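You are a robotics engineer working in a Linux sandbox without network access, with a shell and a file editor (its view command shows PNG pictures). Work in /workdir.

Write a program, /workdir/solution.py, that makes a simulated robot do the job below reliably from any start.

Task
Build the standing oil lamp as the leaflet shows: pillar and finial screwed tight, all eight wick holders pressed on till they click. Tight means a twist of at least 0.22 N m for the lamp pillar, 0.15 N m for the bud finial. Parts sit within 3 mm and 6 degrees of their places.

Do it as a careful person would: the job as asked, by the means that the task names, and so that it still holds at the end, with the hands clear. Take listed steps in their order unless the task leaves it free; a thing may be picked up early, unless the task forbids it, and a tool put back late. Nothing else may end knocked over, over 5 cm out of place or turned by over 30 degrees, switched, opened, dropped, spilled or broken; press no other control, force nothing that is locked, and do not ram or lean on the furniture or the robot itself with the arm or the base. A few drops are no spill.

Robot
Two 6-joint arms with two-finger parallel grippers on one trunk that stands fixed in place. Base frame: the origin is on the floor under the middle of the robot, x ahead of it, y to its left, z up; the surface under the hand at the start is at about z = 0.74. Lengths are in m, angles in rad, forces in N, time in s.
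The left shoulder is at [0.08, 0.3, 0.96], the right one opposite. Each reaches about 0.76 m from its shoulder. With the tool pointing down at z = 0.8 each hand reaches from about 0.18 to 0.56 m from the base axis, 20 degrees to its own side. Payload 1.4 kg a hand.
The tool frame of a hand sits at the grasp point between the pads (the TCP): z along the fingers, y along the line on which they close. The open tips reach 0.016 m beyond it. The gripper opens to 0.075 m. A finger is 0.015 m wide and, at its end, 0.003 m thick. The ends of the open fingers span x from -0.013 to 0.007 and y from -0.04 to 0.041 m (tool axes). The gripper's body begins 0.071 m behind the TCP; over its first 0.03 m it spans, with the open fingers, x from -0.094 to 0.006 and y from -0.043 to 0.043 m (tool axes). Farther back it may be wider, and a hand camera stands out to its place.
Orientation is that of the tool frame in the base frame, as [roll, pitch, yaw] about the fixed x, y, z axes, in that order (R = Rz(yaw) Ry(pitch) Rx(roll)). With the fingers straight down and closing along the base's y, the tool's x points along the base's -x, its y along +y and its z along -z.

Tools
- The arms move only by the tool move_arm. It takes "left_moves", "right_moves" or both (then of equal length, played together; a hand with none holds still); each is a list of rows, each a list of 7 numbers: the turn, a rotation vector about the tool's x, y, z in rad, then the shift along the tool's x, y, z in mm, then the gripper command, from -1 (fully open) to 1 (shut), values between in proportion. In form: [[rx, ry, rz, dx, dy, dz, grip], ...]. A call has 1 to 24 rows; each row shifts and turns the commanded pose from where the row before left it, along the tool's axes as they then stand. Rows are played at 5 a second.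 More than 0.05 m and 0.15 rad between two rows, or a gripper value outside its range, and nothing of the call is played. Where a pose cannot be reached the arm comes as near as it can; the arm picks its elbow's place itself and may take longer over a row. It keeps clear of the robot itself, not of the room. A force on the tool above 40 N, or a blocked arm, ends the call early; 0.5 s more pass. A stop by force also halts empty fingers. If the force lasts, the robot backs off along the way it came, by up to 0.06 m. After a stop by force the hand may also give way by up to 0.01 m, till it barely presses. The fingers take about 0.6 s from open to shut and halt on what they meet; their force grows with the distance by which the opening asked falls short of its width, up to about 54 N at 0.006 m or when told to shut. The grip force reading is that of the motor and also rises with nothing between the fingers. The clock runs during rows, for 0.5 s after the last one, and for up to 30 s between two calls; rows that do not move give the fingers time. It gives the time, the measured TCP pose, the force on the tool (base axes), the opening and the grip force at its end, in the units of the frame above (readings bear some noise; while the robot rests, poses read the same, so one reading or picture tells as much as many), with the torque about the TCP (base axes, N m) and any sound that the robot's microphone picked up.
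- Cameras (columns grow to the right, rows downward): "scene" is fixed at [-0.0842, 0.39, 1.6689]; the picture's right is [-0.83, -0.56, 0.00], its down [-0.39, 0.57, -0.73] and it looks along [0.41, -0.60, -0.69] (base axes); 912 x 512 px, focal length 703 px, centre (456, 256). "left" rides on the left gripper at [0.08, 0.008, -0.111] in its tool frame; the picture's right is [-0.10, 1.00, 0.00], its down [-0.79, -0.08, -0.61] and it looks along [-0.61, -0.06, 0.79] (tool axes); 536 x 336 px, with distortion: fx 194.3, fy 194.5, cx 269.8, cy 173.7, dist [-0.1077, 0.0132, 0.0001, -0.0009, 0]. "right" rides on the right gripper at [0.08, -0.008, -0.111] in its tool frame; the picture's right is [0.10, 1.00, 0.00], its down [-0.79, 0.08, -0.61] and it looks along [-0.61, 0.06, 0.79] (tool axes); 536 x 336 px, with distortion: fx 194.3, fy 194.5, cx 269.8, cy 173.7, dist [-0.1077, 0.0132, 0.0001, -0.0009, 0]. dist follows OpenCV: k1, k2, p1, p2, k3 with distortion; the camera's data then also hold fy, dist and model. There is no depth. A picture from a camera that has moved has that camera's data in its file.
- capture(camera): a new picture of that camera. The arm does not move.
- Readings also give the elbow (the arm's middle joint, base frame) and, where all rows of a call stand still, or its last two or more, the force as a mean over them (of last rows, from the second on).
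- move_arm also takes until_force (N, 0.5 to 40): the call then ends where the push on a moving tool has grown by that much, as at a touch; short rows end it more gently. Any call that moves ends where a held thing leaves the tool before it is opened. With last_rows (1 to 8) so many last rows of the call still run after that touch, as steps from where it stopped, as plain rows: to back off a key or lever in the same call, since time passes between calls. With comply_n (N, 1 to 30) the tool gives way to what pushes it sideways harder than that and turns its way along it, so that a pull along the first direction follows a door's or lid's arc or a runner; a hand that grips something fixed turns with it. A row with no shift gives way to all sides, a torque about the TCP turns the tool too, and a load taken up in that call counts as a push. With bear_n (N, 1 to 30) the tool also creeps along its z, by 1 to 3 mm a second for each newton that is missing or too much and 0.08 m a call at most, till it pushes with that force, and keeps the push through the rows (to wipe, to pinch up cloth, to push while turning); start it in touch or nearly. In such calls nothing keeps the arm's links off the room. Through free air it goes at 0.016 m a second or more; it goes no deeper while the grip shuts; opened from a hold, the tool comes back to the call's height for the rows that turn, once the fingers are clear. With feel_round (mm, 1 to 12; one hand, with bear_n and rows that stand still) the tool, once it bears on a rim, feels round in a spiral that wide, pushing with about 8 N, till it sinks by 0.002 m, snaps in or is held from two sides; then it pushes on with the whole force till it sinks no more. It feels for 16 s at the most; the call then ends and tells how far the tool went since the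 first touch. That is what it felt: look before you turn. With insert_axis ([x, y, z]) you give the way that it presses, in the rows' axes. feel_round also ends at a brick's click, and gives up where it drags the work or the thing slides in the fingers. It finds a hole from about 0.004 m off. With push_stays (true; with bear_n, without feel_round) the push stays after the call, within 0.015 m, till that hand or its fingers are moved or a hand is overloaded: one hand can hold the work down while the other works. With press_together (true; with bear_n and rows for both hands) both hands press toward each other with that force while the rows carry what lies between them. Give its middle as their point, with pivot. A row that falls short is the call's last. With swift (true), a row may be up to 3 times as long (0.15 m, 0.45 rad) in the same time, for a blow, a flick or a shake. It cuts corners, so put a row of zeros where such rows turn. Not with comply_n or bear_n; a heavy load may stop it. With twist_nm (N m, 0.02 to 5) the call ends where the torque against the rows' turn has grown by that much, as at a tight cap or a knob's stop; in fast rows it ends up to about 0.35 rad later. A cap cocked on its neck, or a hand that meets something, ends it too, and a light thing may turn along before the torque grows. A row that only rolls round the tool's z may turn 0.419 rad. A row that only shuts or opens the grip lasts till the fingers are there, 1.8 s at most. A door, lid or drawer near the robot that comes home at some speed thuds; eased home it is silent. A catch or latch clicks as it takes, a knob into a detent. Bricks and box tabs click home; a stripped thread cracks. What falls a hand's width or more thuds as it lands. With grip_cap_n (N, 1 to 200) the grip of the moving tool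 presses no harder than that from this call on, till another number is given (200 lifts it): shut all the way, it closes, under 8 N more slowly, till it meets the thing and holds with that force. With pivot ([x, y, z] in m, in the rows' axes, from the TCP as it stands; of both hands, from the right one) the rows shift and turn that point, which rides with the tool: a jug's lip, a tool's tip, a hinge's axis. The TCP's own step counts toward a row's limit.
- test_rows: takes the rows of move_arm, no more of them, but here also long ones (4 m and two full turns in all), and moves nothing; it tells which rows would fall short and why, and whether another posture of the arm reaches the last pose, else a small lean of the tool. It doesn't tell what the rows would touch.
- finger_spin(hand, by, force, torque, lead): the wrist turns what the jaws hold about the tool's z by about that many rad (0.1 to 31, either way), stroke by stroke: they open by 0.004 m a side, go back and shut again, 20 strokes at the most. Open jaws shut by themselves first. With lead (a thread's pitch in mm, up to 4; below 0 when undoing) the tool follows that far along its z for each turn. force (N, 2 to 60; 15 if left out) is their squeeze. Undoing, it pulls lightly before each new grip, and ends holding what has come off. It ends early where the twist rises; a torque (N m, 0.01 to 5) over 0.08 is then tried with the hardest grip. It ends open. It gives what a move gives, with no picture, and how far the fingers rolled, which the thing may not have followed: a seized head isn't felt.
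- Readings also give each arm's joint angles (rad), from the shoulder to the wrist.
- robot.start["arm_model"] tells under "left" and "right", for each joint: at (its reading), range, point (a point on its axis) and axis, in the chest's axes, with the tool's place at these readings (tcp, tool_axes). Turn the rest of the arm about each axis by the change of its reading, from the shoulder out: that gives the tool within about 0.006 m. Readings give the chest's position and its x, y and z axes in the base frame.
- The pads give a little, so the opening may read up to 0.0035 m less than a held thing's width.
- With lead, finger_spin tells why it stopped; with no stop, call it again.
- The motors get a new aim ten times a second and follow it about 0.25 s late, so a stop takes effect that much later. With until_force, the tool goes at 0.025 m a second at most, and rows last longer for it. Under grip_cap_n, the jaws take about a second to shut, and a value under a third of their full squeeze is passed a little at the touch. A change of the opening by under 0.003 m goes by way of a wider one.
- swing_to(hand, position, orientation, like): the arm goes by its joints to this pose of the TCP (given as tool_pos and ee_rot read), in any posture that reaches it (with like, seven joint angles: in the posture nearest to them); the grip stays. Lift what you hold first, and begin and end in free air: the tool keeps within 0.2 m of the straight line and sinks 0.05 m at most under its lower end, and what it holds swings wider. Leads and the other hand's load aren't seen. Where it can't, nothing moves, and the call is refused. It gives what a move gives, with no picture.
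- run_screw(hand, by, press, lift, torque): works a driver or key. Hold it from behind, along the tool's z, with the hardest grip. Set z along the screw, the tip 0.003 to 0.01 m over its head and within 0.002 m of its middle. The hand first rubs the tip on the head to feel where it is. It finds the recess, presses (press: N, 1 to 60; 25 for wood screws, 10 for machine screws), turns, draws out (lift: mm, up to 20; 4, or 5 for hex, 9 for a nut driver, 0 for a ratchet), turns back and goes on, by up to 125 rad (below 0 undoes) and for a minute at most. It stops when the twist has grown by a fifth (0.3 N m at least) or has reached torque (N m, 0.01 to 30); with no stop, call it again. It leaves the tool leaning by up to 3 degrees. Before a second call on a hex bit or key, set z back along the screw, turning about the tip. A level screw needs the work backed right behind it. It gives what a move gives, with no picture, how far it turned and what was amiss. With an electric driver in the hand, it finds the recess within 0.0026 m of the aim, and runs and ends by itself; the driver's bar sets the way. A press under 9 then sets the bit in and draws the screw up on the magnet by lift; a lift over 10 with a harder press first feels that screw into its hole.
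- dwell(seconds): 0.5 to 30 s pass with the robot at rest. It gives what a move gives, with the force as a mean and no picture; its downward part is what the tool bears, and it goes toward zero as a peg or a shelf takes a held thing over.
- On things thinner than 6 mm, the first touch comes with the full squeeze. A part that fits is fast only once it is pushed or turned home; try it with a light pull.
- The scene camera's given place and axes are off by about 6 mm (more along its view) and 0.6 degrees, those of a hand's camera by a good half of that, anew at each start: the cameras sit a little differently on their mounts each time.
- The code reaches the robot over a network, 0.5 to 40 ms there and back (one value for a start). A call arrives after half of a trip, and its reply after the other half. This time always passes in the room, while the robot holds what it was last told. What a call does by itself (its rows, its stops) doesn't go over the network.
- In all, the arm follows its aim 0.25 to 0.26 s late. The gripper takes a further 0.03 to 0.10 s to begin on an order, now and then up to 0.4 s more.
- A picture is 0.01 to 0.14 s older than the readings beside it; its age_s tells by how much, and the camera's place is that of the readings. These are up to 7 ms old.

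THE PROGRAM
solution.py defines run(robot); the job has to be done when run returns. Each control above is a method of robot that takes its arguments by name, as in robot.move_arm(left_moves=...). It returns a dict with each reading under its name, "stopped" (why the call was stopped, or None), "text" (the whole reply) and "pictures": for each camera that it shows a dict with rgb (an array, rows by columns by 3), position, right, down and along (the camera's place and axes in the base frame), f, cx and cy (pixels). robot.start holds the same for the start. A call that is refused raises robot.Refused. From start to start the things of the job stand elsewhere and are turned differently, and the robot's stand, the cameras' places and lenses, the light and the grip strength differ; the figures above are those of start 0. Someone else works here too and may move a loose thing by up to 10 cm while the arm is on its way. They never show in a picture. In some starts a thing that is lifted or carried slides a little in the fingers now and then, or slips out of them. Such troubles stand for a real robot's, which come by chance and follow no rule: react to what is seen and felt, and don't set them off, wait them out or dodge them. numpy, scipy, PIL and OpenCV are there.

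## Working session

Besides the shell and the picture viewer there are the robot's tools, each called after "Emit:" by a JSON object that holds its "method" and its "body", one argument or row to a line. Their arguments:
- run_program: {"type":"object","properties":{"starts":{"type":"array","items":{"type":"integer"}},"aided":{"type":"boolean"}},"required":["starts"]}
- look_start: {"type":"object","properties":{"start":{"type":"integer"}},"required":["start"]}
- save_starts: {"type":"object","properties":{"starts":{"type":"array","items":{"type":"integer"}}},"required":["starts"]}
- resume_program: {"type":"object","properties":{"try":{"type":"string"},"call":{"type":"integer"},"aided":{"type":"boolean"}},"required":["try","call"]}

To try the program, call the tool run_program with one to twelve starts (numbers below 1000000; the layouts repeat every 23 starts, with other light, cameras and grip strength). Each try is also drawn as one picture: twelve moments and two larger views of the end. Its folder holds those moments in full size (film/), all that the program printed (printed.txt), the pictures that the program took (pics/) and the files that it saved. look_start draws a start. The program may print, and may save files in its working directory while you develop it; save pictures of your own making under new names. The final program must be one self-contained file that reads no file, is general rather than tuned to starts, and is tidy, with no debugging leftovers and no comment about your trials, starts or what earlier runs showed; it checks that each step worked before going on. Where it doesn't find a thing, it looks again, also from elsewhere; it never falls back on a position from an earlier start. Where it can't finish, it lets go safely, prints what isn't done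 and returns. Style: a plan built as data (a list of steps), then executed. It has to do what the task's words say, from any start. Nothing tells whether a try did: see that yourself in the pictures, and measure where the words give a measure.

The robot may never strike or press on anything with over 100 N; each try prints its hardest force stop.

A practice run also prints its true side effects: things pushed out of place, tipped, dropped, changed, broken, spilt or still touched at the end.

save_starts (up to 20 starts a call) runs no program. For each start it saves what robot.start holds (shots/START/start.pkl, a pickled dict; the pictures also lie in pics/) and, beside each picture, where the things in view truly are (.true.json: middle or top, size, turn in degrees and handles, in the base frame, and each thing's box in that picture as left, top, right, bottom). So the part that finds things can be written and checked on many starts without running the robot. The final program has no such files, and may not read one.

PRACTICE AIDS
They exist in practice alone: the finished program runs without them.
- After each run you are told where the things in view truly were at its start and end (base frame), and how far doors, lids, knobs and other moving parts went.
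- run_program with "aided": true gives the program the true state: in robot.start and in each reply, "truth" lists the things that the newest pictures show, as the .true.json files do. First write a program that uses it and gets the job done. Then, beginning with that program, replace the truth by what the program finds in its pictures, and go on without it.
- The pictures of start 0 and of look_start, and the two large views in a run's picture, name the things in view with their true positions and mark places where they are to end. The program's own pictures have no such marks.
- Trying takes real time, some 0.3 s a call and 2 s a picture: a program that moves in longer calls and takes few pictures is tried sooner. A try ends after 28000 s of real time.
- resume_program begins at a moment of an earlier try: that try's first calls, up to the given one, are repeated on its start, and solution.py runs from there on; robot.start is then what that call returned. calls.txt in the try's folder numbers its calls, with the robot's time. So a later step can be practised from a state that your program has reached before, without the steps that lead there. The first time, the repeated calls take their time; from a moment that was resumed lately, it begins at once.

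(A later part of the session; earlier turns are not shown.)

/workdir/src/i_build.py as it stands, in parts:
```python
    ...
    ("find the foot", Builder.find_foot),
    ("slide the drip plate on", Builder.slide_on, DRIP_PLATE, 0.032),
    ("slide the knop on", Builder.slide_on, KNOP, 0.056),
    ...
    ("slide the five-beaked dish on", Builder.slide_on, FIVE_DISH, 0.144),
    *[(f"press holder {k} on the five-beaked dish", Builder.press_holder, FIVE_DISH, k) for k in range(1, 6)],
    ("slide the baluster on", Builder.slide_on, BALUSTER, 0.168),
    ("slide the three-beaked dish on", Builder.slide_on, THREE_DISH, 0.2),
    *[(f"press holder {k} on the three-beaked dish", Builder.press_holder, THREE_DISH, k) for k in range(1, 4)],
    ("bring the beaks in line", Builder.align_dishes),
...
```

```bash
cd /workdir; cat dev/tracer.py; cat src/e_bench.py
```

```text
"""Development wrapper: logs, checkpoints, overlays."""
import sys,pickle,time,os,io,traceback,functools
sys.path.insert(0,'/workdir/src')
import i_build as B
from i_build import *
import f_find,h_scene,d_hand
np.set_printoptions(precision=1,suppress=True,linewidth=200)
LOG=None; R=None; DEPTH=[0]; T0=time.time()
def log(*a):
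    if LOG: print('%4d %4.0f'%(R.n,time.time()-T0),' '*DEPTH[0]+' '.join(str(x) for x in a),file=LOG,flush=True)
def fmt(x):
    if isinstance(x,Thing): return '%s@%s/%.0f'%(x.shape.name[:6],np.round(x.position*1e3,1),x.yaw/DEG)
    if isinstance(x,Shape): return x.name[:6]
    if isinstance(x,Hand): return x.side[0].upper()
    if isinstance(x,Move): return 'Move(%s %s c%.1f tilt%.0f)'%(fmt(x.hand),fmt(x.thing),x.cost,np.arccos(-x.grasp[2,2])/DEG)
    if isinstance(x,np.ndarray) and x.shape==(4,4): return 'T%s/t%.0f'%(np.round(x[:3,3]*1e3,1),np.arccos(min(1,abs(x[2,2])))/DEG)
    if isinstance(x,(float,np.floating)): return '%.4g'%x
    if isinstance(x,View): return 'v%s'%getattr(x,'n','?')
    if isinstance(x,(list,tuple)): return '['+' '.join(fmt(y) for y in x[:4])+(' ..' if len(x)>4 else '')+']'
    if isinstance(x,np.ndarray): return str(np.round(x,3)) if x.size<5 else 'arr'
    if isinstance(x,(bool,int,str,type(None))): return str(x)
    return '.'
def wrap_(cls,name,before=True,extra=None):
    f=getattr(cls,name)
    @functools.wraps(f)
    def g(self,*a,**k):
        head='%s(%s)'%(name,' '.join(map(fmt,a)))
        if before: log(head)
        DEPTH[0]+=1
        try: r=f(self,*a,**k)
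        finally: DEPTH[0]-=1
        if extra or not before: log(head if not before else '/'+name,'->',fmt(r),extra(self,r,*a) if extra else '')
        return r
    setattr(cls,name,g)
class Robot:
    def __init__(s,r,n=0): s.r,s.start,s.n,s.truth,s.Refused=r,r.start,n,r.start.get('truth'),r.Refused; s.M=open('moves.txt','w')
    def __getattr__(s,k):
        f=getattr(s.r,k)
        def g(**a):
            s.n+=1; r=f(**a); s.truth=r.get('truth',s.truth)
            if k=='move_arm':
                side=next(iter(a))[:-6]
                print(s.n,side[0],len(a[side+'_moves']),np.array(r[side+'_tool_pos'])*1e3,'F',r[side+'_wrist_force'],'T',r[side+'_wrist_torque'],'g%.1f'%(1e3*r[side+'_finger_gap']),r['stopped'] or '',r.get('heard',''),file=s.M,flush=True)
                if r['stopped'] or r.get('heard'): log('!!',r['stopped'],r.get('heard'))
            return r
        return g
def overlay(view,things,name):
    im=cv2.resize(np.uint8(view.rgb[...,::-1]),None,fx=2,fy=2,interpolation=cv2.INTER_CUBIC)
    for t in things:
        if not view.inside(view.project(t.points)).any(): continue
        p=view.project(apply(t.frame,t.shape.outline(view,t.frame)[0]))
        for u,v in np.int32(p*2+1): im[min(v,671),min(u,1071)]=(255,0,255) if t.in_hand is None else (0,0,255)
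    cv2.imwrite(name,im,[cv2.IMWRITE_JPEG_QUALITY,88])
class P(pickle.Pickler):
    def persistent_id(s,o): return o.name if isinstance(o,Shape) else 'robot' if isinstance(o,Robot) else None
class U(pickle.Unpickler):
    def persistent_load(s,i): return R if i=='robot' else next(x for x in SHAPES if x.name==i)
def save(o,f):
    with open(f,'wb') as h: P(h).dump(o)
def load(f): return U(open(f,'rb')).load()
def small(v):
    w=View.__new__(View); w.__dict__={k:x for k,x in v.__dict__.items() if k not in('edges','hand')}; w.rgb=np.uint8(v.rgb); return w
def instrument():
    for n in 'survey inspect pick put_down fetch turn_dish let_go release start_thread follow_lamp'.split(): wrap_(Builder,n)
    for n in 'next_move stroke'.split(): wrap_(Builder,n,False)
    wrap_(Builder,'beak_offset',False,lambda s,r:'%.1f deg; truth %s'%(r/DEG,[(x['name'][:5],x['yaw']) for x in R.truth or [] if 'beaked' in x['name']]))
    wrap_(Builder,'check_seat'); wrap_(Builder,'approach')
    wrap_(Hand,'travel',False,lambda s,r,sp,t:'miss %s'%(s.miss(t)/np.repeat((DEG,MM),3)))
    wrap_(Hand,'settle',False,lambda s,r,t,*a:'miss %s'%(s.miss(t)/np.repeat((DEG,MM),3)))
    wrap_(Hand,'lower',False,lambda s,r,t,*a:'miss %s F%s %s'%(s.miss(t)/np.repeat((DEG,MM),3),s.reply[s.side+'_wrist_force'],'CLICK' if s.clicked else ''))
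    wrap_(Hand,'press',False,lambda s,r,*f:'%s F%s'%(np.array(s.reply[s.side+'_tool_pos'])*1e3,s.reply[s.side+'_wrist_force']))
    play=Hand.play; J=open('joints.txt','w')
    def play_(s,rows):
        try: play(s,rows)
        finally: print(R.n,len(rows),*np.round(np.r_[s.model.solve(s.aim)[0],s.drag,s.model.solve(s.command)[0]-s.q]/DEG,3),*np.round(s.lead[3:]*1e3,1),file=J,flush=True)
    Hand.play=play_
    wrap_(Hand,'shut',False,lambda s,r:'gap %.1f'%(s.gap*1e3))
    pic=Hand.picture
    def picture(s):
        v=pic(s); v.n=R.n; return v
    Hand.picture=picture
    wrap_(Builder,'look',False,lambda s,v,h:'m%s slack%s'%(getattr(v,'matches',None),v.slack/DEG*10))
    F=f_find.fit
    def fit_(things,views,*a,**k):
        old=things[0].frame; m=things[0].middle; r=F(things,views,*a,**k)
        if len(things)==1 or things[0].shape.beaks or a[0][0]==0: log('fit',fmt(things[0]),len(things),fmt(views),'share %.2f'%r,'d',(things[0].middle-m)*1e3,'r',rotvec(things[0].frame@inverse(old))/DEG); return r
    h_scene.fit=B.fit=fit_
    def shot(name):
        f=getattr(Builder,name)
        def g(s,*a,**k):
            pre=[(t.shape,t.frame,t.in_hand) for t in s.others()+[h.load for h in s.hands if h.load]]
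            r=f(s,*a,**k); views=[x for x in a if isinstance(x,(View,list))][0]; views=views if isinstance(views,list) else [views]
            things=s.others()+[h.load for h in s.hands if h.load]
            for v in views:
                overlay(v,things,'ov/%d.jpg'%v.n); save((small(v),pre,[(t.shape,t.frame,t.in_hand) for t in things],R.truth),'ov/%d.pkl'%v.n)
            return r
        setattr(Builder,name,g)
    for n in('fit_loose','fit_held','fit_lamp'): shot(n)
    wrap_(Builder,'look_at_lamp',False,lambda s,v,h:'off %s'%((apply(v.offset,s.lamp[-1].middle)-s.lamp[-1].middle)*1e3))
def run(robot,resume=None,last=99,attempts=1):
    global LOG,R
    LOG=open('log.txt','w'); R=Robot(robot); os.makedirs('ov',exist_ok=True); instrument(); first=0
    if resume:
        first,R.n,b=load(resume)
        for h in b.hands: h.__dict__.setdefault('offset',np.eye(4))
    else: b=Builder(R)
    for k,(name,action,*args) in enumerate(PLAN[:last]):
        if k<first: continue
        if k: save((k,R.n,b),'ck%d.pkl'%k)
        log('=====',k,name); save(R.truth,'truth%d.pkl'%k)
        for attempt in range(attempts):
            try:
                if attempt: b.let_go(); b.survey()
                getattr(b,action.__name__)(*args); break
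            except Trouble as e:
                log('TROUBLE',e); print(k,name,'TROUBLE',e,'call',R.n); save((k,R.n,b),'fail.pkl')
            except Exception:
                log(traceback.format_exc()); print(traceback.format_exc()[-900:]); return
        else: return
    save((last,R.n,b),'ck%d.pkl'%min(last,len(PLAN))); save(R.truth,'truth_end.pkl'); print('done',R.n,'calls %.0f s'%(time.time()-T0))
from d_hand import *


# ---------------------------------------------------------------- the table, the leaflet and the board

class Plan:
    """Maps of the work area as seen from straight above."""

    CELL, ORIGIN, SHAPE = 2 * MM, np.array([0.05, -1.05]), (470, 950)

    @classmethod
    def points(cls, cells, height=0.0):
        xy = cls.ORIGIN + np.asarray(cells) * cls.CELL
        return np.concatenate([xy, np.full(xy.shape[:-1] + (1,), TABLE_Z + height)], -1)

    @classmethod
    def everywhere(cls):
        return cls.points(np.moveaxis(np.indices(cls.SHAPE), 0, -1))

    @classmethod
    def votes(cls, views, masks, height):
        """For each kind of mask, how many views show it at each place of this height. Near views count more."""
        coarse, total = cls.points(np.moveaxis(np.mgrid[2:cls.SHAPE[0]:5, 2:cls.SHAPE[1]:5], 0, -1), height), 0
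        for view, kinds in zip(views, masks):
            pixels, weight = (cv2.resize(np.float32(values), cls.SHAPE[::-1])
                              for values in (view.project(coarse), (0.3 / length(coarse - view.eye)) ** 2))
            total = total + cv2.remap(np.float32(np.dstack(kinds)), pixels, None, cv2.INTER_LINEAR) * weight[..., None]
        return np.moveaxis(total, 2, 0)

    @classmethod
    def lay(cls, score, size):
        """The pose of the rectangle of this size that covers the highest score. Its x points away from the robot."""
        side = max(cls.SHAPE)

        def best(angle):
            axes = turns(2, angle)[:2, :2]
            start = np.array(cls.SHAPE) / 2 - axes @ (side / 2, side / 2)
            turned = cv2.warpAffine(score, np.c_[axes[::-1, ::-1], start[::-1]], (side, side),
                                    flags=cv2.INTER_LINEAR | cv2.WARP_INVERSE_MAP)
            means = cv2.blur(turned, tuple(np.int32(np.array(size[::-1]) / cls.CELL) // 2 * 2 + 1))
            return means.max(), angle, cls.points(start + axes @ np.unravel_index(means.argmax(), means.shape))

        angle = max(map(best, np.arange(-90, 90, 4) * DEG))[1]
        _, angle, middle = max(map(best, angle + np.arange(-3, 3.1, 0.5) * DEG))
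        return pose(middle, rot(UP * (angle + np.pi * (along(angle) @ middle < 0))))


def rectangle(size, height=0.0):
    return np.c_[np.array([(-1, -1), (1, -1), (1, 1), (-1, 1)]) * size / 2, np.full(4, height)]


def inset(frame, size, points):
    """How far points lie within a rectangle."""
    return (np.array(size) / 2 - abs(apply(inverse(frame), points)[..., :2])).min(-1)


def sheet(origin, first, second, cell):
    a, b = grid(*(np.linspace(0, 1, int(length(side) / cell) + 2) for side in (first, second)))
    return np.array(origin) + np.outer(a, first) + np.outer(b, second)


class Bench:
    """What stays where it is: the table with the wall behind it, the leaflet on its stand, and the board."""

    BOARD, BOARD_HEIGHT = (0.086, 0.18), 0.012
    STAND, LEAFLET = (0.2, 0.42), np.array([0.08, 0.0, 0.287])

    def __init__(self, views):
        masks = [(view.table, view.warm, view.pale) for view in views]
        table, warm, pale = Plan.votes(views, masks, 0.0)
        total = table + warm + pale + 0.1
        labels = ndimage.label(grown(table / total > 0.6, -3))[0]
        top = grown(labels == np.bincount(labels[labels > 0]).argmax(), 3)
        middle, self.size, angle = cv2.minAreaRect(np.float32(Plan.points(np.argwhere(top))[:, :2]))
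        self.table = pose((*middle, TABLE_Z), rot(UP * angle * DEG))
        within = inset(self.table, self.size, Plan.everywhere()) > 0
        self.stand = Plan.lay(np.float32((pale - table) / total * within), self.STAND)
        slices = [(table, warm, pale), Plan.votes(views, masks, self.BOARD_HEIGHT)]
        solid = np.min([(warm - 3 * table) / (warm + 3 * table + pale + 0.1) for table, warm, pale in slices], 0)
        self.board = Plan.lay(blur(np.float32(solid * within), 2), self.BOARD)
        (depth, width), (short, long) = self.STAND, self.BOARD
        corner, across = np.array([-depth / 2, -width / 2 - 0.005, 0]), np.array([0, width + 0.01, 0])
        edge = corner + [(0, 0, 0), self.LEAFLET, (depth, 0, 0)]
        self.faces = [apply(self.stand, face) for face in (
            edge, edge + across, np.vstack([edge[:2], edge[1::-1] + across]))]
        self.faces.append(TRUNK_MIDDLE + rectangle(TRUNK_SIZE[:2], TRUNK_SIZE[2] / 2))
        back = apply(inverse(self.stand) @ self.table, rectangle(self.size))[:, 0].max()
        self.points = np.vstack([
            apply(self.stand, sheet(corner, across, self.LEAFLET, 0.012)),
            apply(self.stand, sheet(corner, across, (back + depth / 2, 0, 0), 0.03)),
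            apply(self.stand, sheet((back + 0.01, -0.8, 0), (0, 1.6, 0), (0, 0, 0.6), 0.03)),
            apply(self.board, sheet((-short / 2, -long / 2, self.BOARD_HEIGHT), (short, 0, 0), (0, long, 0), 0.005))])

    def floor(self, point):
        """The point of the table or the board under a point."""
        return np.r_[point[:2], TABLE_Z + self.BOARD_HEIGHT * (inset(self.board, self.BOARD, point) > 0)]

    def open_top(self, points):
        """How far points lie from the table's edges and from the leaflet's stand."""
        return np.minimum(inset(self.table, self.size, points), -inset(self.stand, self.STAND, points))

    def evidence(self, view):
        """For each pixel: 1 where a part is, -1 where none is, 0 where the picture does not tell.

        The first layer speaks of places lower than the board's top, which it may hide; the second of all above.
        """
        result = np.float32(view.warm | ~grown(grown(~view.table & ~view.warm & ~view.pale, -4), 8))
        beyond = ~view.region(apply(self.table, rectangle(self.size)))
        for face in self.faces:
            beyond |= view.region(face)
        result[grown(beyond, 2)] = 0
        shades = edge_image(view)
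        contrast = length(shades - np.median(shades[view.table], 0)) if view.table.any() else 0 * result
        halo = grown(view.table, 2) & (contrast < 0.45 * cv2.dilate(contrast, np.ones((5, 5))))
        result[view.table | halo] = -1
        top, bottom = (view.region(apply(self.board, rectangle(self.BOARD, z))) for z in (self.BOARD_HEIGHT, 0))
        result[grown(top | bottom, 2) & (result > 0)] = 0
        low, wood = result.copy(), grown(top & (view.warm | view.pale), -2)
        if wood.sum() > 100:
            weight, shades = np.float32(wood), np.log(blur(view.rgb, 0.6) + 6)
            for _ in range(3):
                usual = blur(shades * weight[..., None], 10) / (blur(weight, 10)[..., None] + 1e-6)
                odd = (abs(shades - usual).max(-1) > 0.16) & wood
                weight = np.float32(wood & ~odd) + 0.01 * wood
            result[wood] = np.where(grown(grown(odd, 2), -2), 1, -1)[wood]
        return np.dstack([low, result])
```

```bash
cd /workdir; for s in 1 2 4 7 9 13 15 19; do echo "#### $s"; grep -E "=====|TROUBLE" runs/024_start$s/log.txt | awk '{printf "%s | ", $0} END {print ""}' | sed -e 's/===== //g' -e 's/press holder/h/g' -e 's/ on the five-beaked dish//g' -e 's/ on the three-beaked dish//g' -e 's/slide the //g' | cut -c1-1500; done
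```

```text
#### 1
   0    0 0 find the foot |   52  237 1 drip plate on |  131  311 2 knop on |  199  380 3 ribbed ring on |  255  438 4 screw the pillar tight |  541 1003 5 five-beaked dish on |  626 1122 6 h 1 |  679 1196 7 h 2 |  750 1283 8 h 3 |  800 1343 9 h 4 |  853 1421 10 h 5 |  913 1510 11 baluster on |  983 1593 12 three-beaked dish on |  987 1601 TROUBLE the three-beaked dish cannot be grasped | 1040 1681 TROUBLE the three-beaked dish cannot be grasped | 1286 1989 13 h 1 | 1336 2067 14 h 2 | 1835 2752 TROUBLE the wick holder cannot be brought within reach | 2435 3509 TROUBLE the wick holder cannot be brought within reach | 3005 4286 TROUBLE the wick holder cannot be brought within reach | 
#### 2
   0    0 0 find the foot |   50  248 1 drip plate on |  121  317 2 knop on |  191  384 3 ribbed ring on |  267  465 4 screw the pillar tight |  482  962 5 five-beaked dish on |  551 1033 6 h 1 |  853 1394 7 h 2 |  905 1470 8 h 3 |  954 1538 9 h 4 |  999 1601 10 h 5 | 1045 1669 11 baluster on | 1110 1753 12 three-beaked dish on | 1169 1823 13 h 1 | 1267 2030 14 h 2 | 1316 2144 TROUBLE the wick holder cannot be brought within reach | 1450 2371 TROUBLE the wick holder cannot be brought within reach | 1538 2524 TROUBLE right hand out of reach, approached as far as the arm can | 
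#### 4
   0    0 0 find the foot |   50  240 1 drip plate on |  163  348 2 knop on |  226  406 3 ribbed ring on |  287  469 4 screw the pillar tight |  509  974 5 five-beaked dish on |  581 1060 6 h 1 |  629 1134 7 h 2 |  680 1210 8 h 3 |  690 1223 TROUBLE the wick holder is not where it was |  759 1307 TROUBLE the fingers did not close on the part |  907 1538 TROUBLE the wick holder is not where it was | 
#### 7
   0    0 0 find the foot |   50  223 1 drip plate on |  119  303 2 knop on |  189  372 3 ribbed ring on |  244  436 4 screw the pillar tight |  282  478 TROUBLE the lamp is not where it was |  568 1089 5 five-beaked dish on |  590 1119 TROUBLE the five-beaked dish slipped out of the fingers |  709 1279 6 h 1 |  769 1354 TROUBLE left hand out of reach, approached as far as the arm can |  969 1640 TROUBLE the lamp is not where it was | 1028 1722 7 h 2 | 1060 1758 TROUBLE the fingers did not close on the part | 1100 1804 TROUBLE left hand out of reach, approached as far as the arm can | 1219 1996 8 h 3 | 1337 2192 9 h 4 | 1393 2339 TROUBLE the wick holder cannot be brought within reach | 1495 2561 TROUBLE the wick holder cannot be brought within reach | 1595 2782 TROUBLE the wick holder cannot be brought within reach | 
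#### 9
   0    0 0 find the foot |   51  213 1 drip plate on |  126  300 2 knop on |  193  363 3 ribbed ring on |  252  426 4 screw the pillar tight |  569 1049 5 five-beaked dish on |  661 1171 6 h 1 |  721 1256 7 h 2 |  769 1312 8 h 3 |  822 1379 9 h 4 |  868 1445 10 h 5 |  876 1459 TROUBLE things are not where they were |  978 1615 11 baluster on | 1048 1704 12 three-beaked dish on | 1127 1797 TROUBLE the three-beaked dish slipped out of the fingers | 1249 1989 13 h 1 | 1297 2076 14 h 2 | 1344 2165 15 h 3 | 1364 2196 TROUBLE the wick holder cannot be grasped | 1427 2290 TROUBLE the wick holder is not where it was | 1505 2390 TROUBLE the fingers did not close on the part | 
#### 13
   0    0 0 find the foot |   97  283 1 drip plate on |  172  353 TROUBLE the lamp is not where it was |  311  568 2 knop on |  375  650 3 ribbed ring on |  434  715 4 screw the pillar tight |  704 1259 5 five-beaked dish on |  771 1331 6 h 1 |  822 1392 7 h 2 |  872 1467 8 h 3 |  919 1539 9 h 4 |  970 1621 10 h 5 | 1021 1687 TROUBLE things are not where they were | 1123 1822 11 baluster on | 1194 1917 12 three-beaked dish on | 1429 2303 13 h 1 | 1529 2432 14 h 2 | 1554 2462 TROUBLE the fingers did not close on the part | 1704 2721 15 h 3 | 1704 2721 TROUBLE the wick holder cannot be grasped | 1755 2796 TROUBLE the wick holder cannot be grasped | 1845 2931 TROUBLE the wick holder cannot be grasped | 
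#### 15
   0    0 0 find the foot |   50  239 1 drip plate on |  122  307 2 knop on |  194  385 3 ribbed ring on |  198  392 TROUBLE something stands where nothing stood |  251  478 TROUBLE something stands where nothing stood |  303  565 TROUBLE something stands where nothing stood | 
#### 19
   0    0 0 find the foot |   50  221 1 drip plate on |  122  297 2 knop on |  189  359 3 ribbed ring on |  243  418 4 screw the pillar tight |  491  939 5 five-beaked dish on |  496  948 TROUBLE something stands where nothing stood |  612 1106 6 h 1 |  674 1201 7 h 2 | 1042 1708 TROUBLE the wick holder does not go on | 1312 2063 8 h 3 | 1362 2146 9 h 4 | 1411 2208 10 h 5 | 1474 2312 11 baluster on | 1542 2409 12 three-beaked dish on | 1612 2503 13 h 1 | 1669 2577 14 h 2 | 1766 2717 15 h 3 | 1770 2725 TROUBLE something stands where nothing stood | 1890 2925 16 bring the beaks in line | 1929 2987 17 screw the finial tight | 2040 3168 TROUBLE the lamp is not where it was | 2332 4148 18 take the hands away | 
```

```bash
cd /workdir; awk '$1>=983 && $1<=1290' runs/024_start1/log.txt | grep -E "=====|TROUBLE|next_move|pick\(|put_down|inspect|survey|shut|!!" | cut -c1-200 | head -40; echo; awk '$1>=1336 && $1<=1840' runs/024_start1/log.txt | grep -E "=====|TROUBLE|next_move|pick\(|put_down|inspect|survey|shut|!!" | cut -c1-200 | head -50
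```

```text
 983 1593 ===== 12 slide the three-beaked dish on
 983 1595  next_move([three-@[ 776.  -271.3  740. ]/0] . [R L]) -> [Move(R three-@[ 776.  -271.3  740. ]/0 c11.6 tilt56) False] 
 983 1595  inspect(R three-@[ 776.  -271.3  740. ]/0)
 987 1601 TROUBLE the three-beaked dish cannot be grasped
 990 1605 survey()
1035 1671  next_move([three-@[ 774.8 -271.3  740. ]/0] . [R L]) -> [Move(R three-@[ 774.8 -271.3  740. ]/0 c11.3 tilt56) False] 
1035 1671  inspect(R three-@[ 774.8 -271.3  740. ]/0)
1040 1681 TROUBLE the three-beaked dish cannot be grasped
1042 1684 survey()
1086 1745  next_move([three-@[ 775.  -270.5  740. ]/12] . [R L]) -> [Move(R three-@[ 775.  -270.5  740. ]/12 c11.1 tilt56) False] 
1086 1745  inspect(R three-@[ 775.  -270.5  740. ]/12)
1091 1758  next_move([three-@[ 775.  -270.3  740.2]/7] . [R L]) -> [Move(R three-@[ 775.  -270.3  740.2]/7 c11.6 tilt56) False] 
1091 1758  pick(Move(R three-@[ 775.  -270.3  740.2]/7 c11.6 tilt56))
1108 1770   shut() -> None gap 23.8
1110 1772  put_down(R T[360.  40. 740.]/t0)
1223 1896  next_move([three-@[360.8  41.7 740. ]/24] . [R L]) -> [Move(R three-@[360.8  41.7 740. ]/24 c2.3 tilt50) True] 
1223 1896  inspect(R three-@[360.8  41.7 740. ]/24)
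1227 1902  next_move([three-@[362.1  38.9 740.1]/32] . [R L]) -> [Move(R three-@[362.1  38.9 740.1]/32 c2.3 tilt50) True] 
1227 1902  pick(Move(R three-@[362.1  38.9 740.1]/32 c2.3 tilt50))
1243 1913   shut() -> None gap 24.3
1286 1989 ===== 13 press holder 1 on the three-beaked dish
1286 1990  next_move([wick h@[ 546.8 -187.3  752. ]/0 wick h@[ 578.  -213.3  740. ]/0 wick h@[ 661.5 -238.5  740. ]/0] . [R]) -> [Move(R wick h@[ 546.8 -187.3  752. ]/0 c5.2 tilt45) True] 
1286 1990  inspect(R wick h@[ 546.8 -187.3  752. ]/0)
1290 1998  next_move([wick h@[ 548.3 -187.4  752. ]/0 wick h@[ 578.  -213.3  740. ]/0 wick h@[ 661.5 -238.5  740. ]/0] . [R]) -> [Move(R wick h@[ 548.3 -187.4  752. ]/0 c5.0 tilt45) True] 
1290 1998  pick(Move(R wick h@[ 548.3 -187.4  752. ]/0 c5.0 tilt45))

1336 2067 ===== 14 press holder 2 on the three-beaked dish
1336 2081  next_move([wick h@[ 578.  -213.3  740. ]/0 wick h@[ 661.5 -238.5  740. ]/0] . [R]) -> [Move(R wick h@[ 578.  -213.3  740. ]/0 c2.0 tilt20) False] 
1336 2081  inspect(R wick h@[ 578.  -213.3  740. ]/0)
1340 2110  next_move([wick h@[ 577.  -212.8  739.8]/0 wick h@[ 661.5 -238.5  740. ]/0] . [R]) -> [Move(R wick h@[ 577.  -212.8  739.8]/0 c2.2 tilt20) False] 
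1340 2110  pick(Move(R wick h@[ 577.  -212.8  739.8]/0 c2.2 tilt20))
1356 2131   shut() -> None gap 12.7
1358 2135  put_down(R T[240.    0.  739.4]/t0)
1405 2207  next_move([wick h@[236.3  -9.7 740. ]/119 wick h@[ 661.5 -238.5  740. ]/0] . [R]) -> [Move(R wick h@[236.3  -9.7 740. ]/119 c1.5 tilt5) False] 
1405 2207  inspect(R wick h@[236.3  -9.7 740. ]/119)
1410 2239  next_move([wick h@[234.9  -9.2 739.9]/119 wick h@[ 661.5 -238.5  740. ]/0] . [R]) -> [Move(R wick h@[234.9  -9.2 739.9]/119 c1.5 tilt5) False] 
1410 2239  pick(Move(R wick h@[234.9  -9.2 739.9]/119 c1.5 tilt5))
1425 2259   shut() -> None gap 12.9
1427 2262  put_down(R T[280.  -40.  739.6]/t0)
1534 2395  next_move([wick h@[277.6 -48.3 740. ]/130 wick h@[ 661.5 -238.5  740. ]/0] . [R]) -> [Move(R wick h@[277.6 -48.3 740. ]/130 c1.5 tilt5) False] 
1534 2395  inspect(R wick h@[277.6 -48.3 740. ]/130)
1539 2426  next_move([wick h@[276.1 -49.3 740.2]/130 wick h@[ 661.5 -238.5  740. ]/0] . [R]) -> [Move(R wick h@[276.1 -49.3 740.2]/130 c1.4 tilt5) False] 
1539 2426  pick(Move(R wick h@[276.1 -49.3 740.2]/130 c1.4 tilt5))
1555 2444   shut() -> None gap 12.4
1557 2447  put_down(R T[280.  -40.  740.6]/t0)
1684 2568  next_move([wick h@[279.2 -40.2 740. ]/-2 wick h@[ 661.5 -238.5  740. ]/0] . [R]) -> [Move(R wick h@[279.2 -40.2 740. ]/-2 c1.5 tilt5) False] 
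1684 2568  inspect(R wick h@[279.2 -40.2 740. ]/-2)
1689 2593  next_move([wick h@[279.5 -42.2 740.1]/-2 wick h@[ 661.5 -238.5  740. ]/0] . [R]) -> [Move(R wick h@[279.5 -42.2 740.1]/-2 c1.4 tilt5) False] 
1689 2593  pick(Move(R wick h@[279.5 -42.2 740.1]/-2 c1.4 tilt5))
1705 2613   shut() -> None gap 12.6
1707 2616  put_down(R T[280. -40. 740.]/t0)
1835 2752 TROUBLE the wick holder cannot be brought within reach
1839 2757 survey()
```

```bash
cd /workdir; cat src/a_base.py | sed -n 1,260p
```

```text
import cv2
import numpy as np
from scipy import ndimage
from scipy.spatial.transform import Rotation

MM = 1e-3
DEG = np.pi / 180
TABLE_Z = 0.74
UP = np.array([0.0, 0.0, 1.0])


# ---------------------------------------------------------------- geometry

def rot(vector):
    return cv2.Rodrigues(np.asarray(vector, float))[0]


def rotvec(matrix):
    return Rotation.from_matrix(matrix[:3, :3]).as_rotvec()


def pose(position=(0, 0, 0), axes=np.eye(3)):
    result = np.eye(4)
    result[:3, :3], result[:3, 3] = axes, position
    return result


def pose_from_axes(position, x, y, z):
    u, _, v = np.linalg.svd(np.array([x, y, z], float).T)
    return pose(position, u @ v)


def inverse(frame):
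    return pose(-frame[:3, :3].T @ frame[:3, 3], frame[:3, :3].T)


def apply(frame, points):
    return np.asarray(points) @ frame[:3, :3].T + frame[:3, 3]


def apply_each(frames, points):
    return points @ np.swapaxes(frames[..., :3, :3], -1, -2) + frames[..., None, :3, 3]


def shifted(frames, shift):
    result = np.array(frames)
    result[..., :3, 3] += shift
    return result


def raised(frames, height):
    return shifted(frames, UP * height)


def turn_about(point, vector):
    """The motion that turns space about a line through a point."""
    axes = rot(vector)
    return pose(point - axes @ point, axes)


def between(a, b, share):
    axes = a[:3, :3] @ rot(share * rotvec(inverse(a) @ b))
    return pose(a[:3, 3] + share * (b[:3, 3] - a[:3, 3]), axes)


def unit(vectors):
    return vectors / (np.linalg.norm(vectors, axis=-1, keepdims=True) + 1e-12)


def length(vectors):
    return np.linalg.norm(vectors, axis=-1)


def wrap(angle, period=2 * np.pi):
    return (angle + period / 2) % period - period / 2


def heading(vector):
    return np.arctan2(vector[1], vector[0])


def along(angle):
    return np.array([np.cos(angle), np.sin(angle), 0.0])


def turns(axis, angles):
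    """Poses turned about the x, y or z axis (0, 1, 2), one for each angle."""
    angles, a, b = np.asarray(angles, float), (axis + 1) % 3, (axis + 2) % 3
    frames = np.tile(np.eye(4), angles.shape + (1, 1))
    frames[..., a, a] = frames[..., b, b] = np.cos(angles)
    frames[..., b, a], frames[..., a, b] = np.sin(angles), -np.sin(angles)
    return frames


def tool_turns(yaw, tilt=0.0, roll=0.0):
    """Fingers down with the gripper's body toward yaw, leaning toward yaw by tilt, rolled about the fingers."""
    return turns(2, yaw) @ turns(1, np.pi - np.asarray(tilt)) @ turns(2, roll)


def grid(*ranges):
    """All combinations of the ranges' values, one array for each range."""
    return [values.ravel() for values in np.meshgrid(*ranges, indexing="ij")]


def thin(points, cell):
    return points[np.unique(np.floor(points / cell).astype(int), axis=0, return_index=True)[1]]


def segment_distance(points, a, b):
    share = np.clip(np.sum((points - a) * (b - a), -1) / np.sum((b - a) ** 2, -1), 0, 1)
    return length(points - a - share[..., None] * (b - a))


# ---------------------------------------------------------------- the arm as it really stands

class ArmModel:
    """Kinematics of one arm, and the errors between its readings and its true pose."""

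    MOVING = [0, 1, 3, 4, 5, 6]
    UPPER, FORE, WRIST, CRANK, ELBOW_BEND = 0.264, 0.2522, 0.074, 0.02, 0.2402
    HAND = np.array([0.044, 0.0, 0.1663])
    # joint zeros (6), camera turn (3), camera shift (3), sag per N m (joints 2 to 5), play (joints 4 and 5),
    # the base's lean (2) and shift (3)
    PRIOR = np.r_[np.zeros(12), np.array([0.05, 0.09, 0.25, 0.5, 0.1, 0.08]) * DEG, np.zeros(5)]
    SPREAD = np.r_[[3 * DEG] * 6, [0.35 * DEG] * 3, [4 * MM] * 3, np.array([0.02, 0.04, 0.15, 0.2, 0.05, 0.05]) * DEG,
                   [0.5 * DEG] * 2, 8 * MM, 8 * MM, 4 * MM]
    JITTER = np.array([0.08, 0.04, 0.05, 0.08, 0.12, 0.12]) * DEG

    def __init__(self, start, side):
        model, chest = start["arm_model"][side], np.array(start["chest position"])
        self.side, self.mirror = side, 1 if side == "right" else -1
        self.at = np.array(model["at"])[self.MOVING]
        self.limits = np.array(model["range"])[self.MOVING]
        self.points = np.array(model["point"])[self.MOVING] + chest
        self.axes = unit(np.array(model["axis"])[self.MOVING])
        self.home = pose_from_axes(model["tcp"] + chest, *model["tool_axes"])
        self.base = np.r_[self.points[0, :2], self.points[1, 2]]
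        self.mount = inverse(self.read(start)) @ camera_pose(start["pictures"][side])
        self.errors = self.PRIOR.copy()

    def read(self, reply):
        axes = Rotation.from_euler("xyz", reply[self.side + "_ee_rot"]).as_matrix()
        return pose(reply[self.side + "_tool_pos"], axes)

    def angles(self, reply):
        return np.array(reply[self.side + "_joint angles"])[self.MOVING]

    def chain(self, q):
        """The tool's pose, and a point and the axis of each joint."""
        frame, points, axes = np.eye(4), [], []
        for point, axis, angle in zip(self.points, self.axes, q - self.at):
            points.append(apply(frame, point))
            axes.append(frame[:3, :3] @ axis)
            frame = frame @ turn_about(point, axis * angle)
        return frame @ self.home, np.array(points), np.array(axes)

    def solve(self, tools):
        """Joint angles for tool poses, and whether the arm is long enough for them."""
        tools = np.asarray(tools)
        wrist = tools[..., :3, 3] - tools[..., :3, :3] @ self.HAND - self.base
        bearing = np.arctan2(wrist[..., 1], wrist[..., 0])
        c, s = np.cos(bearing)[..., None], np.sin(bearing)[..., None]
        out = c * tools[..., 0, :3] + s * tools[..., 1, :3]
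        side = c * tools[..., 1, :3] - s * tools[..., 0, :3]
        pitch = np.arctan2(out[..., 2], tools[..., 2, 2]) % (2 * np.pi)
        u = length(wrist[..., :2]) - self.CRANK - self.WRIST * np.sin(pitch)
        v = wrist[..., 2] - self.WRIST * np.cos(pitch)
        stretch = (u * u + v * v - self.UPPER ** 2 - self.FORE ** 2) / (2 * self.UPPER * self.FORE)
        bend = np.arccos(np.clip(stretch, -1, 1))
        shoulder = np.arctan2(u, v) - np.arctan2(self.FORE * np.sin(bend), self.UPPER + self.FORE * np.cos(bend))
        elbow = bend + self.ELBOW_BEND
        q = np.stack([self.mirror * bearing, shoulder, elbow, pitch - shoulder - elbow,
                      np.pi / 2 - self.mirror * np.arcsin(np.clip(side[..., 2], -1, 1)),
                      self.mirror * np.arctan2(side[..., 0], side[..., 1])], -1)
        return q, abs(stretch) < 1

    def postures(self, tools):
        """Joint angles as they would read at true tool poses, and how far they keep from the joints' limits."""
        q, reached = self.solve(inverse(self.stand()) @ tools)
        q = q - self.errors[:6]
        return q, np.where(reached, self.margin(q), -1.0)

    def margin(self, q):
        limits = np.minimum(q - self.limits[:, 0], self.limits[:, 1] - q).min(-1)
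        return np.minimum(limits, (q[..., 2] - self.ELBOW_BEND - 2 * DEG) / 2)

    def tools(self, q):
        """True tool poses and skeletons for joint angles as read."""
        tools, skeletons = self.forward(q + self.errors[:6])
        return self.stand() @ tools, apply(self.stand(), skeletons)

    def forward(self, q):
        """Tool poses for arrays of joint angles, and the arm's skeleton: shoulder, elbow, wrist, the wrist's motor."""
        bearing, shoulder, elbow, wrist, swing, roll = np.moveaxis(np.asarray(q)[..., None], -2, 0)
        out = np.concatenate([np.cos(bearing), self.mirror * np.sin(bearing), 0 * bearing], -1)
        side = np.cross(UP, out)

        def way(pitch):
            return np.sin(pitch) * out + np.cos(pitch) * UP

        pitch = shoulder + elbow + wrist
        first = self.base + self.CRANK * out
        second = first + self.UPPER * way(shoulder)
        third = second + self.FORE * way(shoulder + elbow - self.ELBOW_BEND)
        centre = third + self.WRIST * way(pitch)
        z = np.sin(swing) * way(pitch) + self.mirror * np.cos(swing) * side
        x, y = way(pitch + np.pi / 2), np.cross(z, way(pitch + np.pi / 2))
        x, y = np.cos(roll) * x + self.mirror * np.sin(roll) * y, np.cos(roll) * y - self.mirror * np.sin(roll) * x
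        tools = np.zeros(out.shape[:-1] + (4, 4))
        tools[..., :3, :3], tools[..., 3, 3] = np.stack([x, y, z], -1), 1
        tools[..., :3, 3] = centre + tools[..., :3, :3] @ self.HAND
        return tools, np.stack([first, second, third, centre, centre + 0.06 * way(pitch - np.pi / 2)], -2)

    def error_terms(self, q):
        """How the error figures add up to each joint's error in this posture."""
        tool, points, axes = self.chain(q)
        wrist = apply(tool, -self.HAND)
        masses = [(1.4, (points[1] + points[2]) / 2), (1.0, (points[2] + points[3]) / 2),
                  (0.45, 0.7 * wrist + 0.3 * points[3]), (0.9, wrist + 0.053 * tool[:3, 2])]
        terms = np.zeros((6, len(self.PRIOR)))
        terms[:, :6] = np.eye(6)
        for j in range(1, 5):
            moment = sum(mass * (centre - points[j]) for mass, centre in masses[j - 1:])
            torque = 9.81 * (axes[j, 1] * moment[0] - axes[j, 0] * moment[1])
            terms[j, 11 + j] = torque
            if j >= 3:
                terms[j, 13 + j] = np.tanh(torque / 0.03)
        return terms

    def stand(self):
        return shifted(turn_about(self.base, np.r_[self.errors[18:20], 0]), self.errors[20:23])

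    def correction(self, q, slack=0.0):
        """The motion that takes the pose as read to the true pose."""
        true = self.stand() @ self.chain(q + self.error_terms(q) @ self.errors + slack)[0]
        return true @ inverse(self.chain(q)[0])

    def camera_in_tool(self):
        return self.mount @ pose(self.errors[9:12], rot(self.errors[6:9]))

    def twists(self, q, camera):
        """The camera's twist (turn, then shift at the origin) for each error figure and for each joint."""
        terms = self.error_terms(q)
        _, points, axes = self.chain(q + terms @ self.errors)
        points, axes = apply(self.stand(), points), axes @ self.stand()[:3, :3].T
        joints = np.vstack([axes.T, np.cross(points, axes).T])
        figures = joints @ terms
        figures[:, 6:9] = np.vstack([camera[:3, :3], np.cross(camera[:3, 3], camera[:3, :3].T).T])
        figures[3:, 9:12] = camera[:3, :3]
        figures[:, 18:20] = np.vstack([np.eye(3), np.cross(self.base, np.eye(3)).T])[:, :2]
        figures[3:, 20:23] = np.eye(3)
        return figures, joints


# ---------------------------------------------------------------- pictures

def camera_pose(picture):
    return pose_from_axes(picture["position"], picture["right"], picture["down"], picture["along"])
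```

```bash
cd /workdir; awk '$1>=1427 && $1<=1540' runs/024_start1/log.txt | cut -c1-220 | head -30; cat dev/mv.sh; awk '$1>=1440 && $1<=1475' runs/024_start1/moves.txt | cut -c1-120
```

```text
1427 2261   look(R) -> v1427 m97 slack[ 0.8  0.   1.6  0.8  0.  -0. ]
1427 2261   fit wick h@[232.8 -10.4 768.8]/118 1 [v1427] share 0.36 d [ 0.4  0.1 -0. ] r [ 0. -0. -0.]
1427 2261   fit wick h@[233.7 -10.6 768.5]/118 1 [v1427] share 0.59 d [ 0.8  0.1 -0.3] r [-1.  -0.3  0. ]
1427 2262  put_down(R T[280.  -40.  739.6]/t0)
1427 2262   approach(R T[280.  -40.  769.6]/t0)
1429 2266    travel(. T[279.4 -41.4 791.2]/t7) -> None miss [ 0.7 -0.4  0.7  0.6  7.4 -0. ]
1430 2266   look(R) -> v1430 m66 slack[-0.6  0.1  1.3  1.6  1.3  0.7]
1430 2267   fit wick h@[277.6 -50.3 769.1]/130 1 [v1430] share 0.67 d [ 0.4  0.2 -0.1] r [-0.  0. -0.]
1430 2267   fit wick h@[277.7 -50.3 769.1]/130 1 [v1430] share 0.69 d [ 0.1  0.1 -0. ] r [-0.  0. -0.]
1431 2268   travel(. T[279.  -41.6 791.3]/t7) -> None miss [ 0.6 -0.4  0.2  1.1  6.1  0.4]
1433 2270   settle(T[279.  -41.6 785.3]/t7 0.002) -> None miss [-0.1  0.2  0.3 -0.1  0.9 -1.4]
1442 2279    press(5.4) -> None [285.2 -53.8 764.4] F[0.5, 2.2, 1.8]
1444 2281    press(5.4) -> None [284.2 -55.1 764.5] F[-1.2, -0.5, 0.7]
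1446 2283    press(5.4) -> None [282.5 -58.6 764.9] F[-0.5, -1.0, -0.2]
1449 2285    press(5.4) -> None [282.8 -58.8 764.6] F[0.0, -0.2, -1.0]
1451 2287    press(5.4) -> None [282.8 -57.9 764.5] F[2.2, 1.9, -0.9]
1453 2288    press(5.4) -> None [284.2 -57.  764.3] F[1.4, 1.9, 2.0]
1455 2290    press(5.4) -> None [281.8 -58.8 764.7] F[-1.2, -0.6, -1.2]
1457 2293    press(5.4) -> None [282.3 -58.  764.3] F[2.0, 1.6, 1.6]
1459 2295    press(5.4) -> None [282.3 -58.1 764.3] F[0.6, 1.3, 1.2]
1461 2297    press(5.4) -> None [281.4 -59.7 764.8] F[1.0, 2.3, 0.4]
1463 2299    press(5.4) -> None [279.6 -61.8 764.4] F[2.2, 2.3, -0.9]
1465 2301    press(5.4) -> None [281.7 -59.6 764.5] F[1.0, 2.2, 1.3]
1467 2304    press(5.4) -> None [280.7 -61.1 764.9] F[-0.5, 1.4, -0.1]
1469 2307    press(5.4) -> None [280.9 -61.6 764.7] F[1.5, 2.6, 0.1]
1471 2309    press(5.4) -> None [282.1 -59.8 764.2] F[0.8, 2.7, 2.3]
1473 2311    press(5.4) -> None [282.  -59.7 764.3] F[0.8, 2.2, 2.5]
1475 2313    press(5.4) -> None [281.9 -59.7 764.4] F[0.7, 2.0, 1.1]
1477 2315    press(5.4) -> None [282.2 -59.4 764.5] F[1.5, 2.1, 0.9]
1479 2317    press(5.4) -> None [281.9 -60.7 764.8] F[2.5, 1.6, -0.9]
#!/bin/bash
# usage: mv.sh RUN first last  -> compact moves
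awk -v a=$2 -v b=$3 '$1>=a && $1<=b' runs/$1/moves.txt | sed 's/\[//g;s/\]//g;s/,//g' | awk '{printf "%s r%s z%s F %s %s %s T %s %s %s %s%s", $1,$3,$6,$8,$9,$10,$12,$13,$14,$15,(NR%2?" | ":"\n")}'; echo
1440 r 2 [284.4 -52.1 764.8] F [0.0, -0.4, 0.6] T [-0.02, -0.01, 0.04] g12.9  
1441 r 2 [284.1 -52.2 763.9] F [0.3, -0.2, 4.8] T [-0.02, 0.03, 0.05] g12.9  
1442 r 3 [285.2 -53.8 764.4] F [0.5, 2.2, 1.8] T [-0.05, 0.0, 0.03] g12.9  
1443 r 2 [284.5 -52.4 763.8] F [-0.7, -0.9, 7.2] T [-0.02, 0.01, -0.01] g12.9  
1444 r 3 [284.2 -55.1 764.5] F [-1.2, -0.5, 0.7] T [-0.03, -0.04, 0.01] g12.9  
1445 r 2 [283.1 -55.1 763.8] F [0.3, 0.5, 11.3] T [-0.01, -0.02, 0.02] g12.9  
1446 r 3 [282.5 -58.6 764.9] F [-0.5, -1.0, -0.2] T [0.01, -0.06, -0.03] g12.9  
1447 r 2 [283.6 -53.9 764.2] F [-0.4, -0.9, 2.7] T [-0.02, 0.01, 0.01] g12.9  
1448 r 2 [283.8 -54.4 763.9] F [-0.8, 1.8, 9.8] T [-0.01, 0.01, 0.01] g12.9  
1449 r 3 [282.8 -58.8 764.6] F [0.0, -0.2, -1.0] T [0.0, -0.03, 0.0] g12.9  
1450 r 2 [282.9 -54.3 764. ] F [-1.3, -3.8, 3.6] T [0.01, -0.04, -0.05] g12.9  
1451 r 3 [282.8 -57.9 764.5] F [2.2, 1.9, -0.9] T [0.01, -0.03, -0.03] g12.9  
1452 r 2 [283.1 -55.  763.7] F [-2.2, -2.9, 8.4] T [0.06, -0.03, -0.03] g12.9  
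1453 r 3 [284.2 -57.  764.3] F [1.4, 1.9, 2.0] T [-0.01, -0.04, -0.04] g12.9  
1454 r 2 [283.  -55.2 763.8] F [0.4, 1.0, 9.9] T [-0.02, 0.02, 0.04] g12.9  
1455 r 3 [281.8 -58.8 764.7] F [-1.2, -0.6, -1.2] T [0.0, -0.05, 0.02] g12.9  
1456 r 2 [281.9 -56.4 763.9] F [-1.6, -3.4, 5.4] T [0.05, -0.01, 0.04] g12.9  
1457 r 4 [282.3 -58.  764.3] F [2.0, 1.6, 1.6] T [0.01, 0.03, 0.04] g12.9  
1458 r 2 [281.6 -56.1 763.8] F [-3.0, -2.3, 8.3] T [0.02, -0.01, -0.01] g12.9  
1459 r 4 [282.3 -58.1 764.3] F [0.6, 1.3, 1.2] T [0.01, -0.03, 0.01] g12.9  
1460 r 2 [282.1 -56.3 764. ] F [-2.1, -3.0, 8.1] T [0.02, -0.01, 0.0] g12.9  
1461 r 4 [281.4 -59.7 764.8] F [1.0, 2.3, 0.4] T [-0.03, -0.05, 0.0] g12.9  
1462 r 2 [281.2 -57.6 764.1] F [-1.6, -3.9, 3.9] T [-0.01, 0.01, 0.01] g12.9  
1463 r 4 [279.6 -61.8 764.4] F [2.2, 2.3, -0.9] T [-0.02, -0.05, 0.03] g12.9  
1464 r 2 [281.1 -57.4 763.6] F [-2.4, -3.8, 9.0] T [0.04, -0.01, -0.01] g12.9  
1465 r 4 [281.7 -59.6 764.5] F [1.0, 2.2, 1.3] T [0.03, -0.02, -0.01] g12.9  
1466 r 2 [281. -57. 764.] F [-2.7, -3.9, 7.7] T [0.07, -0.03, 0.01] g12.9  
1467 r 4 [280.7 -61.1 764.9] F [-0.5, 1.4, -0.1] T [0.03, -0.01, 0.0] g12.9  
1468 r 2 [280.5 -57.9 763.9] F [-2.8, -2.7, 6.5] T [-0.01, -0.03, 0.02] g12.9  
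1469 r 4 [280.9 -61.6 764.7] F [1.5, 2.6, 0.1] T [-0.04, 0.05, -0.02] g12.9  
1470 r 2 [281.  -57.3 763.9] F [-3.0, -3.4, 6.7] T [0.03, 0.0, -0.03] g12.9  
1471 r 4 [282.1 -59.8 764.2] F [0.8, 2.7, 2.3] T [0.01, -0.03, 0.0] g12.9  
1472 r 2 [280.8 -57.3 763.8] F [-2.1, -3.7, 6.4] T [0.02, -0.01, 0.0] g12.9  
1473 r 4 [282.  -59.7 764.3] F [0.8, 2.2, 2.5] T [0.02, -0.02, -0.03] g12.9  
1474 r 2 [281.4 -57.8 763.7] F [-2.1, -2.9, 6.7] T [0.01, -0.04, 0.0] g12.9  
1475 r 4 [281.9 -59.7 764.4] F [0.7, 2.0, 1.1] T [0.0, -0.07, 0.02] g12.9  
```

```bash
cd /workdir; cat dev/jt.py; awk '$1>=1428 && $1<=1450' runs/024_start1/joints.txt | awk '{printf "%s r%s q %.0f %.0f %.0f %.0f %.0f %.0f | drag %s %s %s %s %s %s | err %s %s %s %s %s %s | lead %s %s %s\n",$1,$2,$3,$4,$5,$6,$7,$8,$9,$10,$11,$12,$13,$14,$15,$16,$17,$18,$19,$20,$21,$22,$23}'
```

```text
import sys; sys.path.insert(0,'/workdir/dev')
from tracer import *
k,n,b=load(sys.argv[1]); m=b.hands[sys.argv[5]=='L'].model
d=np.array([l.split() for l in open(sys.argv[2])],float); d=d[(d[:,0]>=int(sys.argv[3]))&(d[:,0]<=int(sys.argv[4]))]
cmd=(d[:,2:8]+d[:,8:14])*DEG; q=cmd-d[:,14:20]*DEG
def c(q):
    T=m.forward(q)[0]; p=T[:,:3,3]-m.base
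    return np.c_[length(p[:,:2])*1e3,T[:,2,3]*1e3,q[:,1:4].sum(1)/DEG]
A,C,Q=c(d[:,2:8]*DEG),c(cmd),c(q)
for i in range(len(d)): print(int(d[i,0]),'aim',A[i],'cmd',C[i],'meas',Q[i],'meas-cmd',Q[i]-C[i])
1428 r3 q 59 31 106 39 85 -42 | drag -0.05 0.15 -0.06 0.36 -0.3 0.36 | err 0.294 0.92 -0.633 0.269 -0.187 0.297 | lead 0.7 2.1 -2.4
1429 r3 q 51 29 113 37 83 -63 | drag -0.05 -0.15 0.06 -0.36 -0.3 -0.36 | err 0.572 0.544 -0.304 -0.826 -0.323 -0.395 | lead 0.0 0.0 0.0
1430 r0 q 51 29 113 37 83 -63 | drag -0.05 -0.15 0.06 -0.36 -0.3 -0.36 | err 0.572 0.544 -0.304 -0.826 -0.323 -0.395 | lead 0.0 0.0 0.0
1431 r2 q 51 29 113 37 83 -63 | drag 0.05 -0.15 0.06 -0.36 -0.267 0.016 | err 0.478 0.496 -0.345 -0.624 -0.231 0.291 | lead 0.0 0.0 0.0
1432 r2 q 51 29 113 36 83 -63 | drag 0.05 0.15 0.06 -0.36 -0.3 0.142 | err 0.429 0.904 -0.698 -0.322 -0.437 0.396 | lead 0.0 0.0 0.0
1433 r2 q 51 30 113 36 83 -63 | drag 0.05 0.15 -0.06 -0.36 -0.222 0.36 | err 0.405 0.994 -0.738 -0.373 -0.287 0.466 | lead -0.3 2.3 -1.1
1434 r2 q 51 30 113 35 83 -63 | drag 0.05 0.15 0.06 -0.36 -0.219 0.36 | err 0.371 1.189 -0.708 -0.316 -0.235 0.416 | lead -0.3 2.3 -1.1
1435 r2 q 51 31 113 34 83 -63 | drag 0.05 0.15 0.06 -0.36 -0.208 0.36 | err 0.388 1.285 -0.959 -0.159 -0.223 0.433 | lead -0.2 2.7 -2.4
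1436 r2 q 51 32 113 33 83 -63 | drag 0.05 0.15 0.06 -0.36 -0.197 0.36 | err 0.355 1.128 -0.886 -0.118 -0.188 0.406 | lead 0.0 3.2 -2.8
1437 r2 q 51 33 113 32 83 -63 | drag -0.05 0.15 0.06 -0.36 -0.2 0.258 | err 0.303 1.161 -0.822 -0.153 -0.219 0.231 | lead 0.2 3.2 -2.6
1438 r2 q 51 33 113 32 83 -63 | drag 0.05 0.15 0.06 -0.36 -0.191 0.36 | err 0.347 1.068 -0.757 -0.131 -0.208 0.392 | lead -0.1 3.1 -2.8
1439 r2 q 51 33 114 31 83 -63 | drag 0.05 0.15 0.06 -0.36 -0.19 0.36 | err 0.391 1.13 -0.929 -0.009 -0.21 0.321 | lead -0.1 3.1 -2.8
1440 r2 q 51 34 114 31 83 -63 | drag 0.05 0.15 0.06 -0.36 -0.189 0.36 | err 0.358 1.153 -0.942 -0.015 -0.21 0.288 | lead -0.1 3.1 -2.8
1441 r2 q 51 34 114 31 83 -63 | drag 0.05 0.15 0.06 -0.36 -0.188 0.36 | err 0.333 1.287 -0.996 -0.091 -0.21 0.263 | lead -0.1 3.1 -2.8
1442 r3 q 51 33 115 31 83 -63 | drag -0.05 -0.15 0.06 -0.36 -0.3 0.36 | err 0.278 0.637 -0.615 0.4 -0.396 0.444 | lead -0.1 3.1 -2.8
1443 r2 q 51 34 114 31 83 -63 | drag 0.05 0.15 -0.06 0.36 0.3 -0.36 | err 0.406 0.886 -0.3 -0.439 0.287 -0.315 | lead -0.1 3.1 -2.8
1444 r3 q 51 33 114 31 83 -63 | drag -0.05 -0.15 0.06 0.36 -0.3 -0.36 | err 0.338 0.782 -0.799 0.878 -0.137 -0.181 | lead -0.1 3.1 -2.8
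1445 r2 q 51 34 114 31 83 -63 | drag 0.05 0.15 -0.06 -0.36 0.3 0.19 | err 0.535 0.95 -0.456 -1.608 0.315 0.08 | lead -0.1 3.1 -2.8
1446 r3 q 51 33 114 32 83 -63 | drag -0.05 -0.15 0.06 0.36 -0.3 0.36 | err 0.428 0.615 -0.415 0.187 -0.086 0.34 | lead -0.1 3.1 -2.8
1447 r2 q 51 34 114 31 83 -63 | drag 0.05 0.15 -0.06 -0.36 0.3 -0.36 | err 0.379 1.021 -0.537 -1.241 0.132 -0.498 | lead -0.1 3.1 -2.8
1448 r2 q 51 34 114 31 83 -63 | drag 0.05 0.15 0.06 -0.36 0.3 -0.329 | err 0.434 1.224 -0.412 -1.481 0.082 -0.41 | lead -0.1 3.1 -2.8
1449 r3 q 51 33 114 32 83 -63 | drag -0.05 -0.15 0.06 0.36 0.3 0.36 | err 0.276 0.505 -0.404 0.036 0.127 0.314 | lead -0.1 3.1 -2.8
1450 r2 q 51 34 114 31 83 -63 | drag 0.05 0.15 -0.06 -0.36 -0.3 -0.36 | err 0.353 1.267 -0.937 -0.935 -0.418 -0.481 | lead -0.1 3.1 -2.8
```

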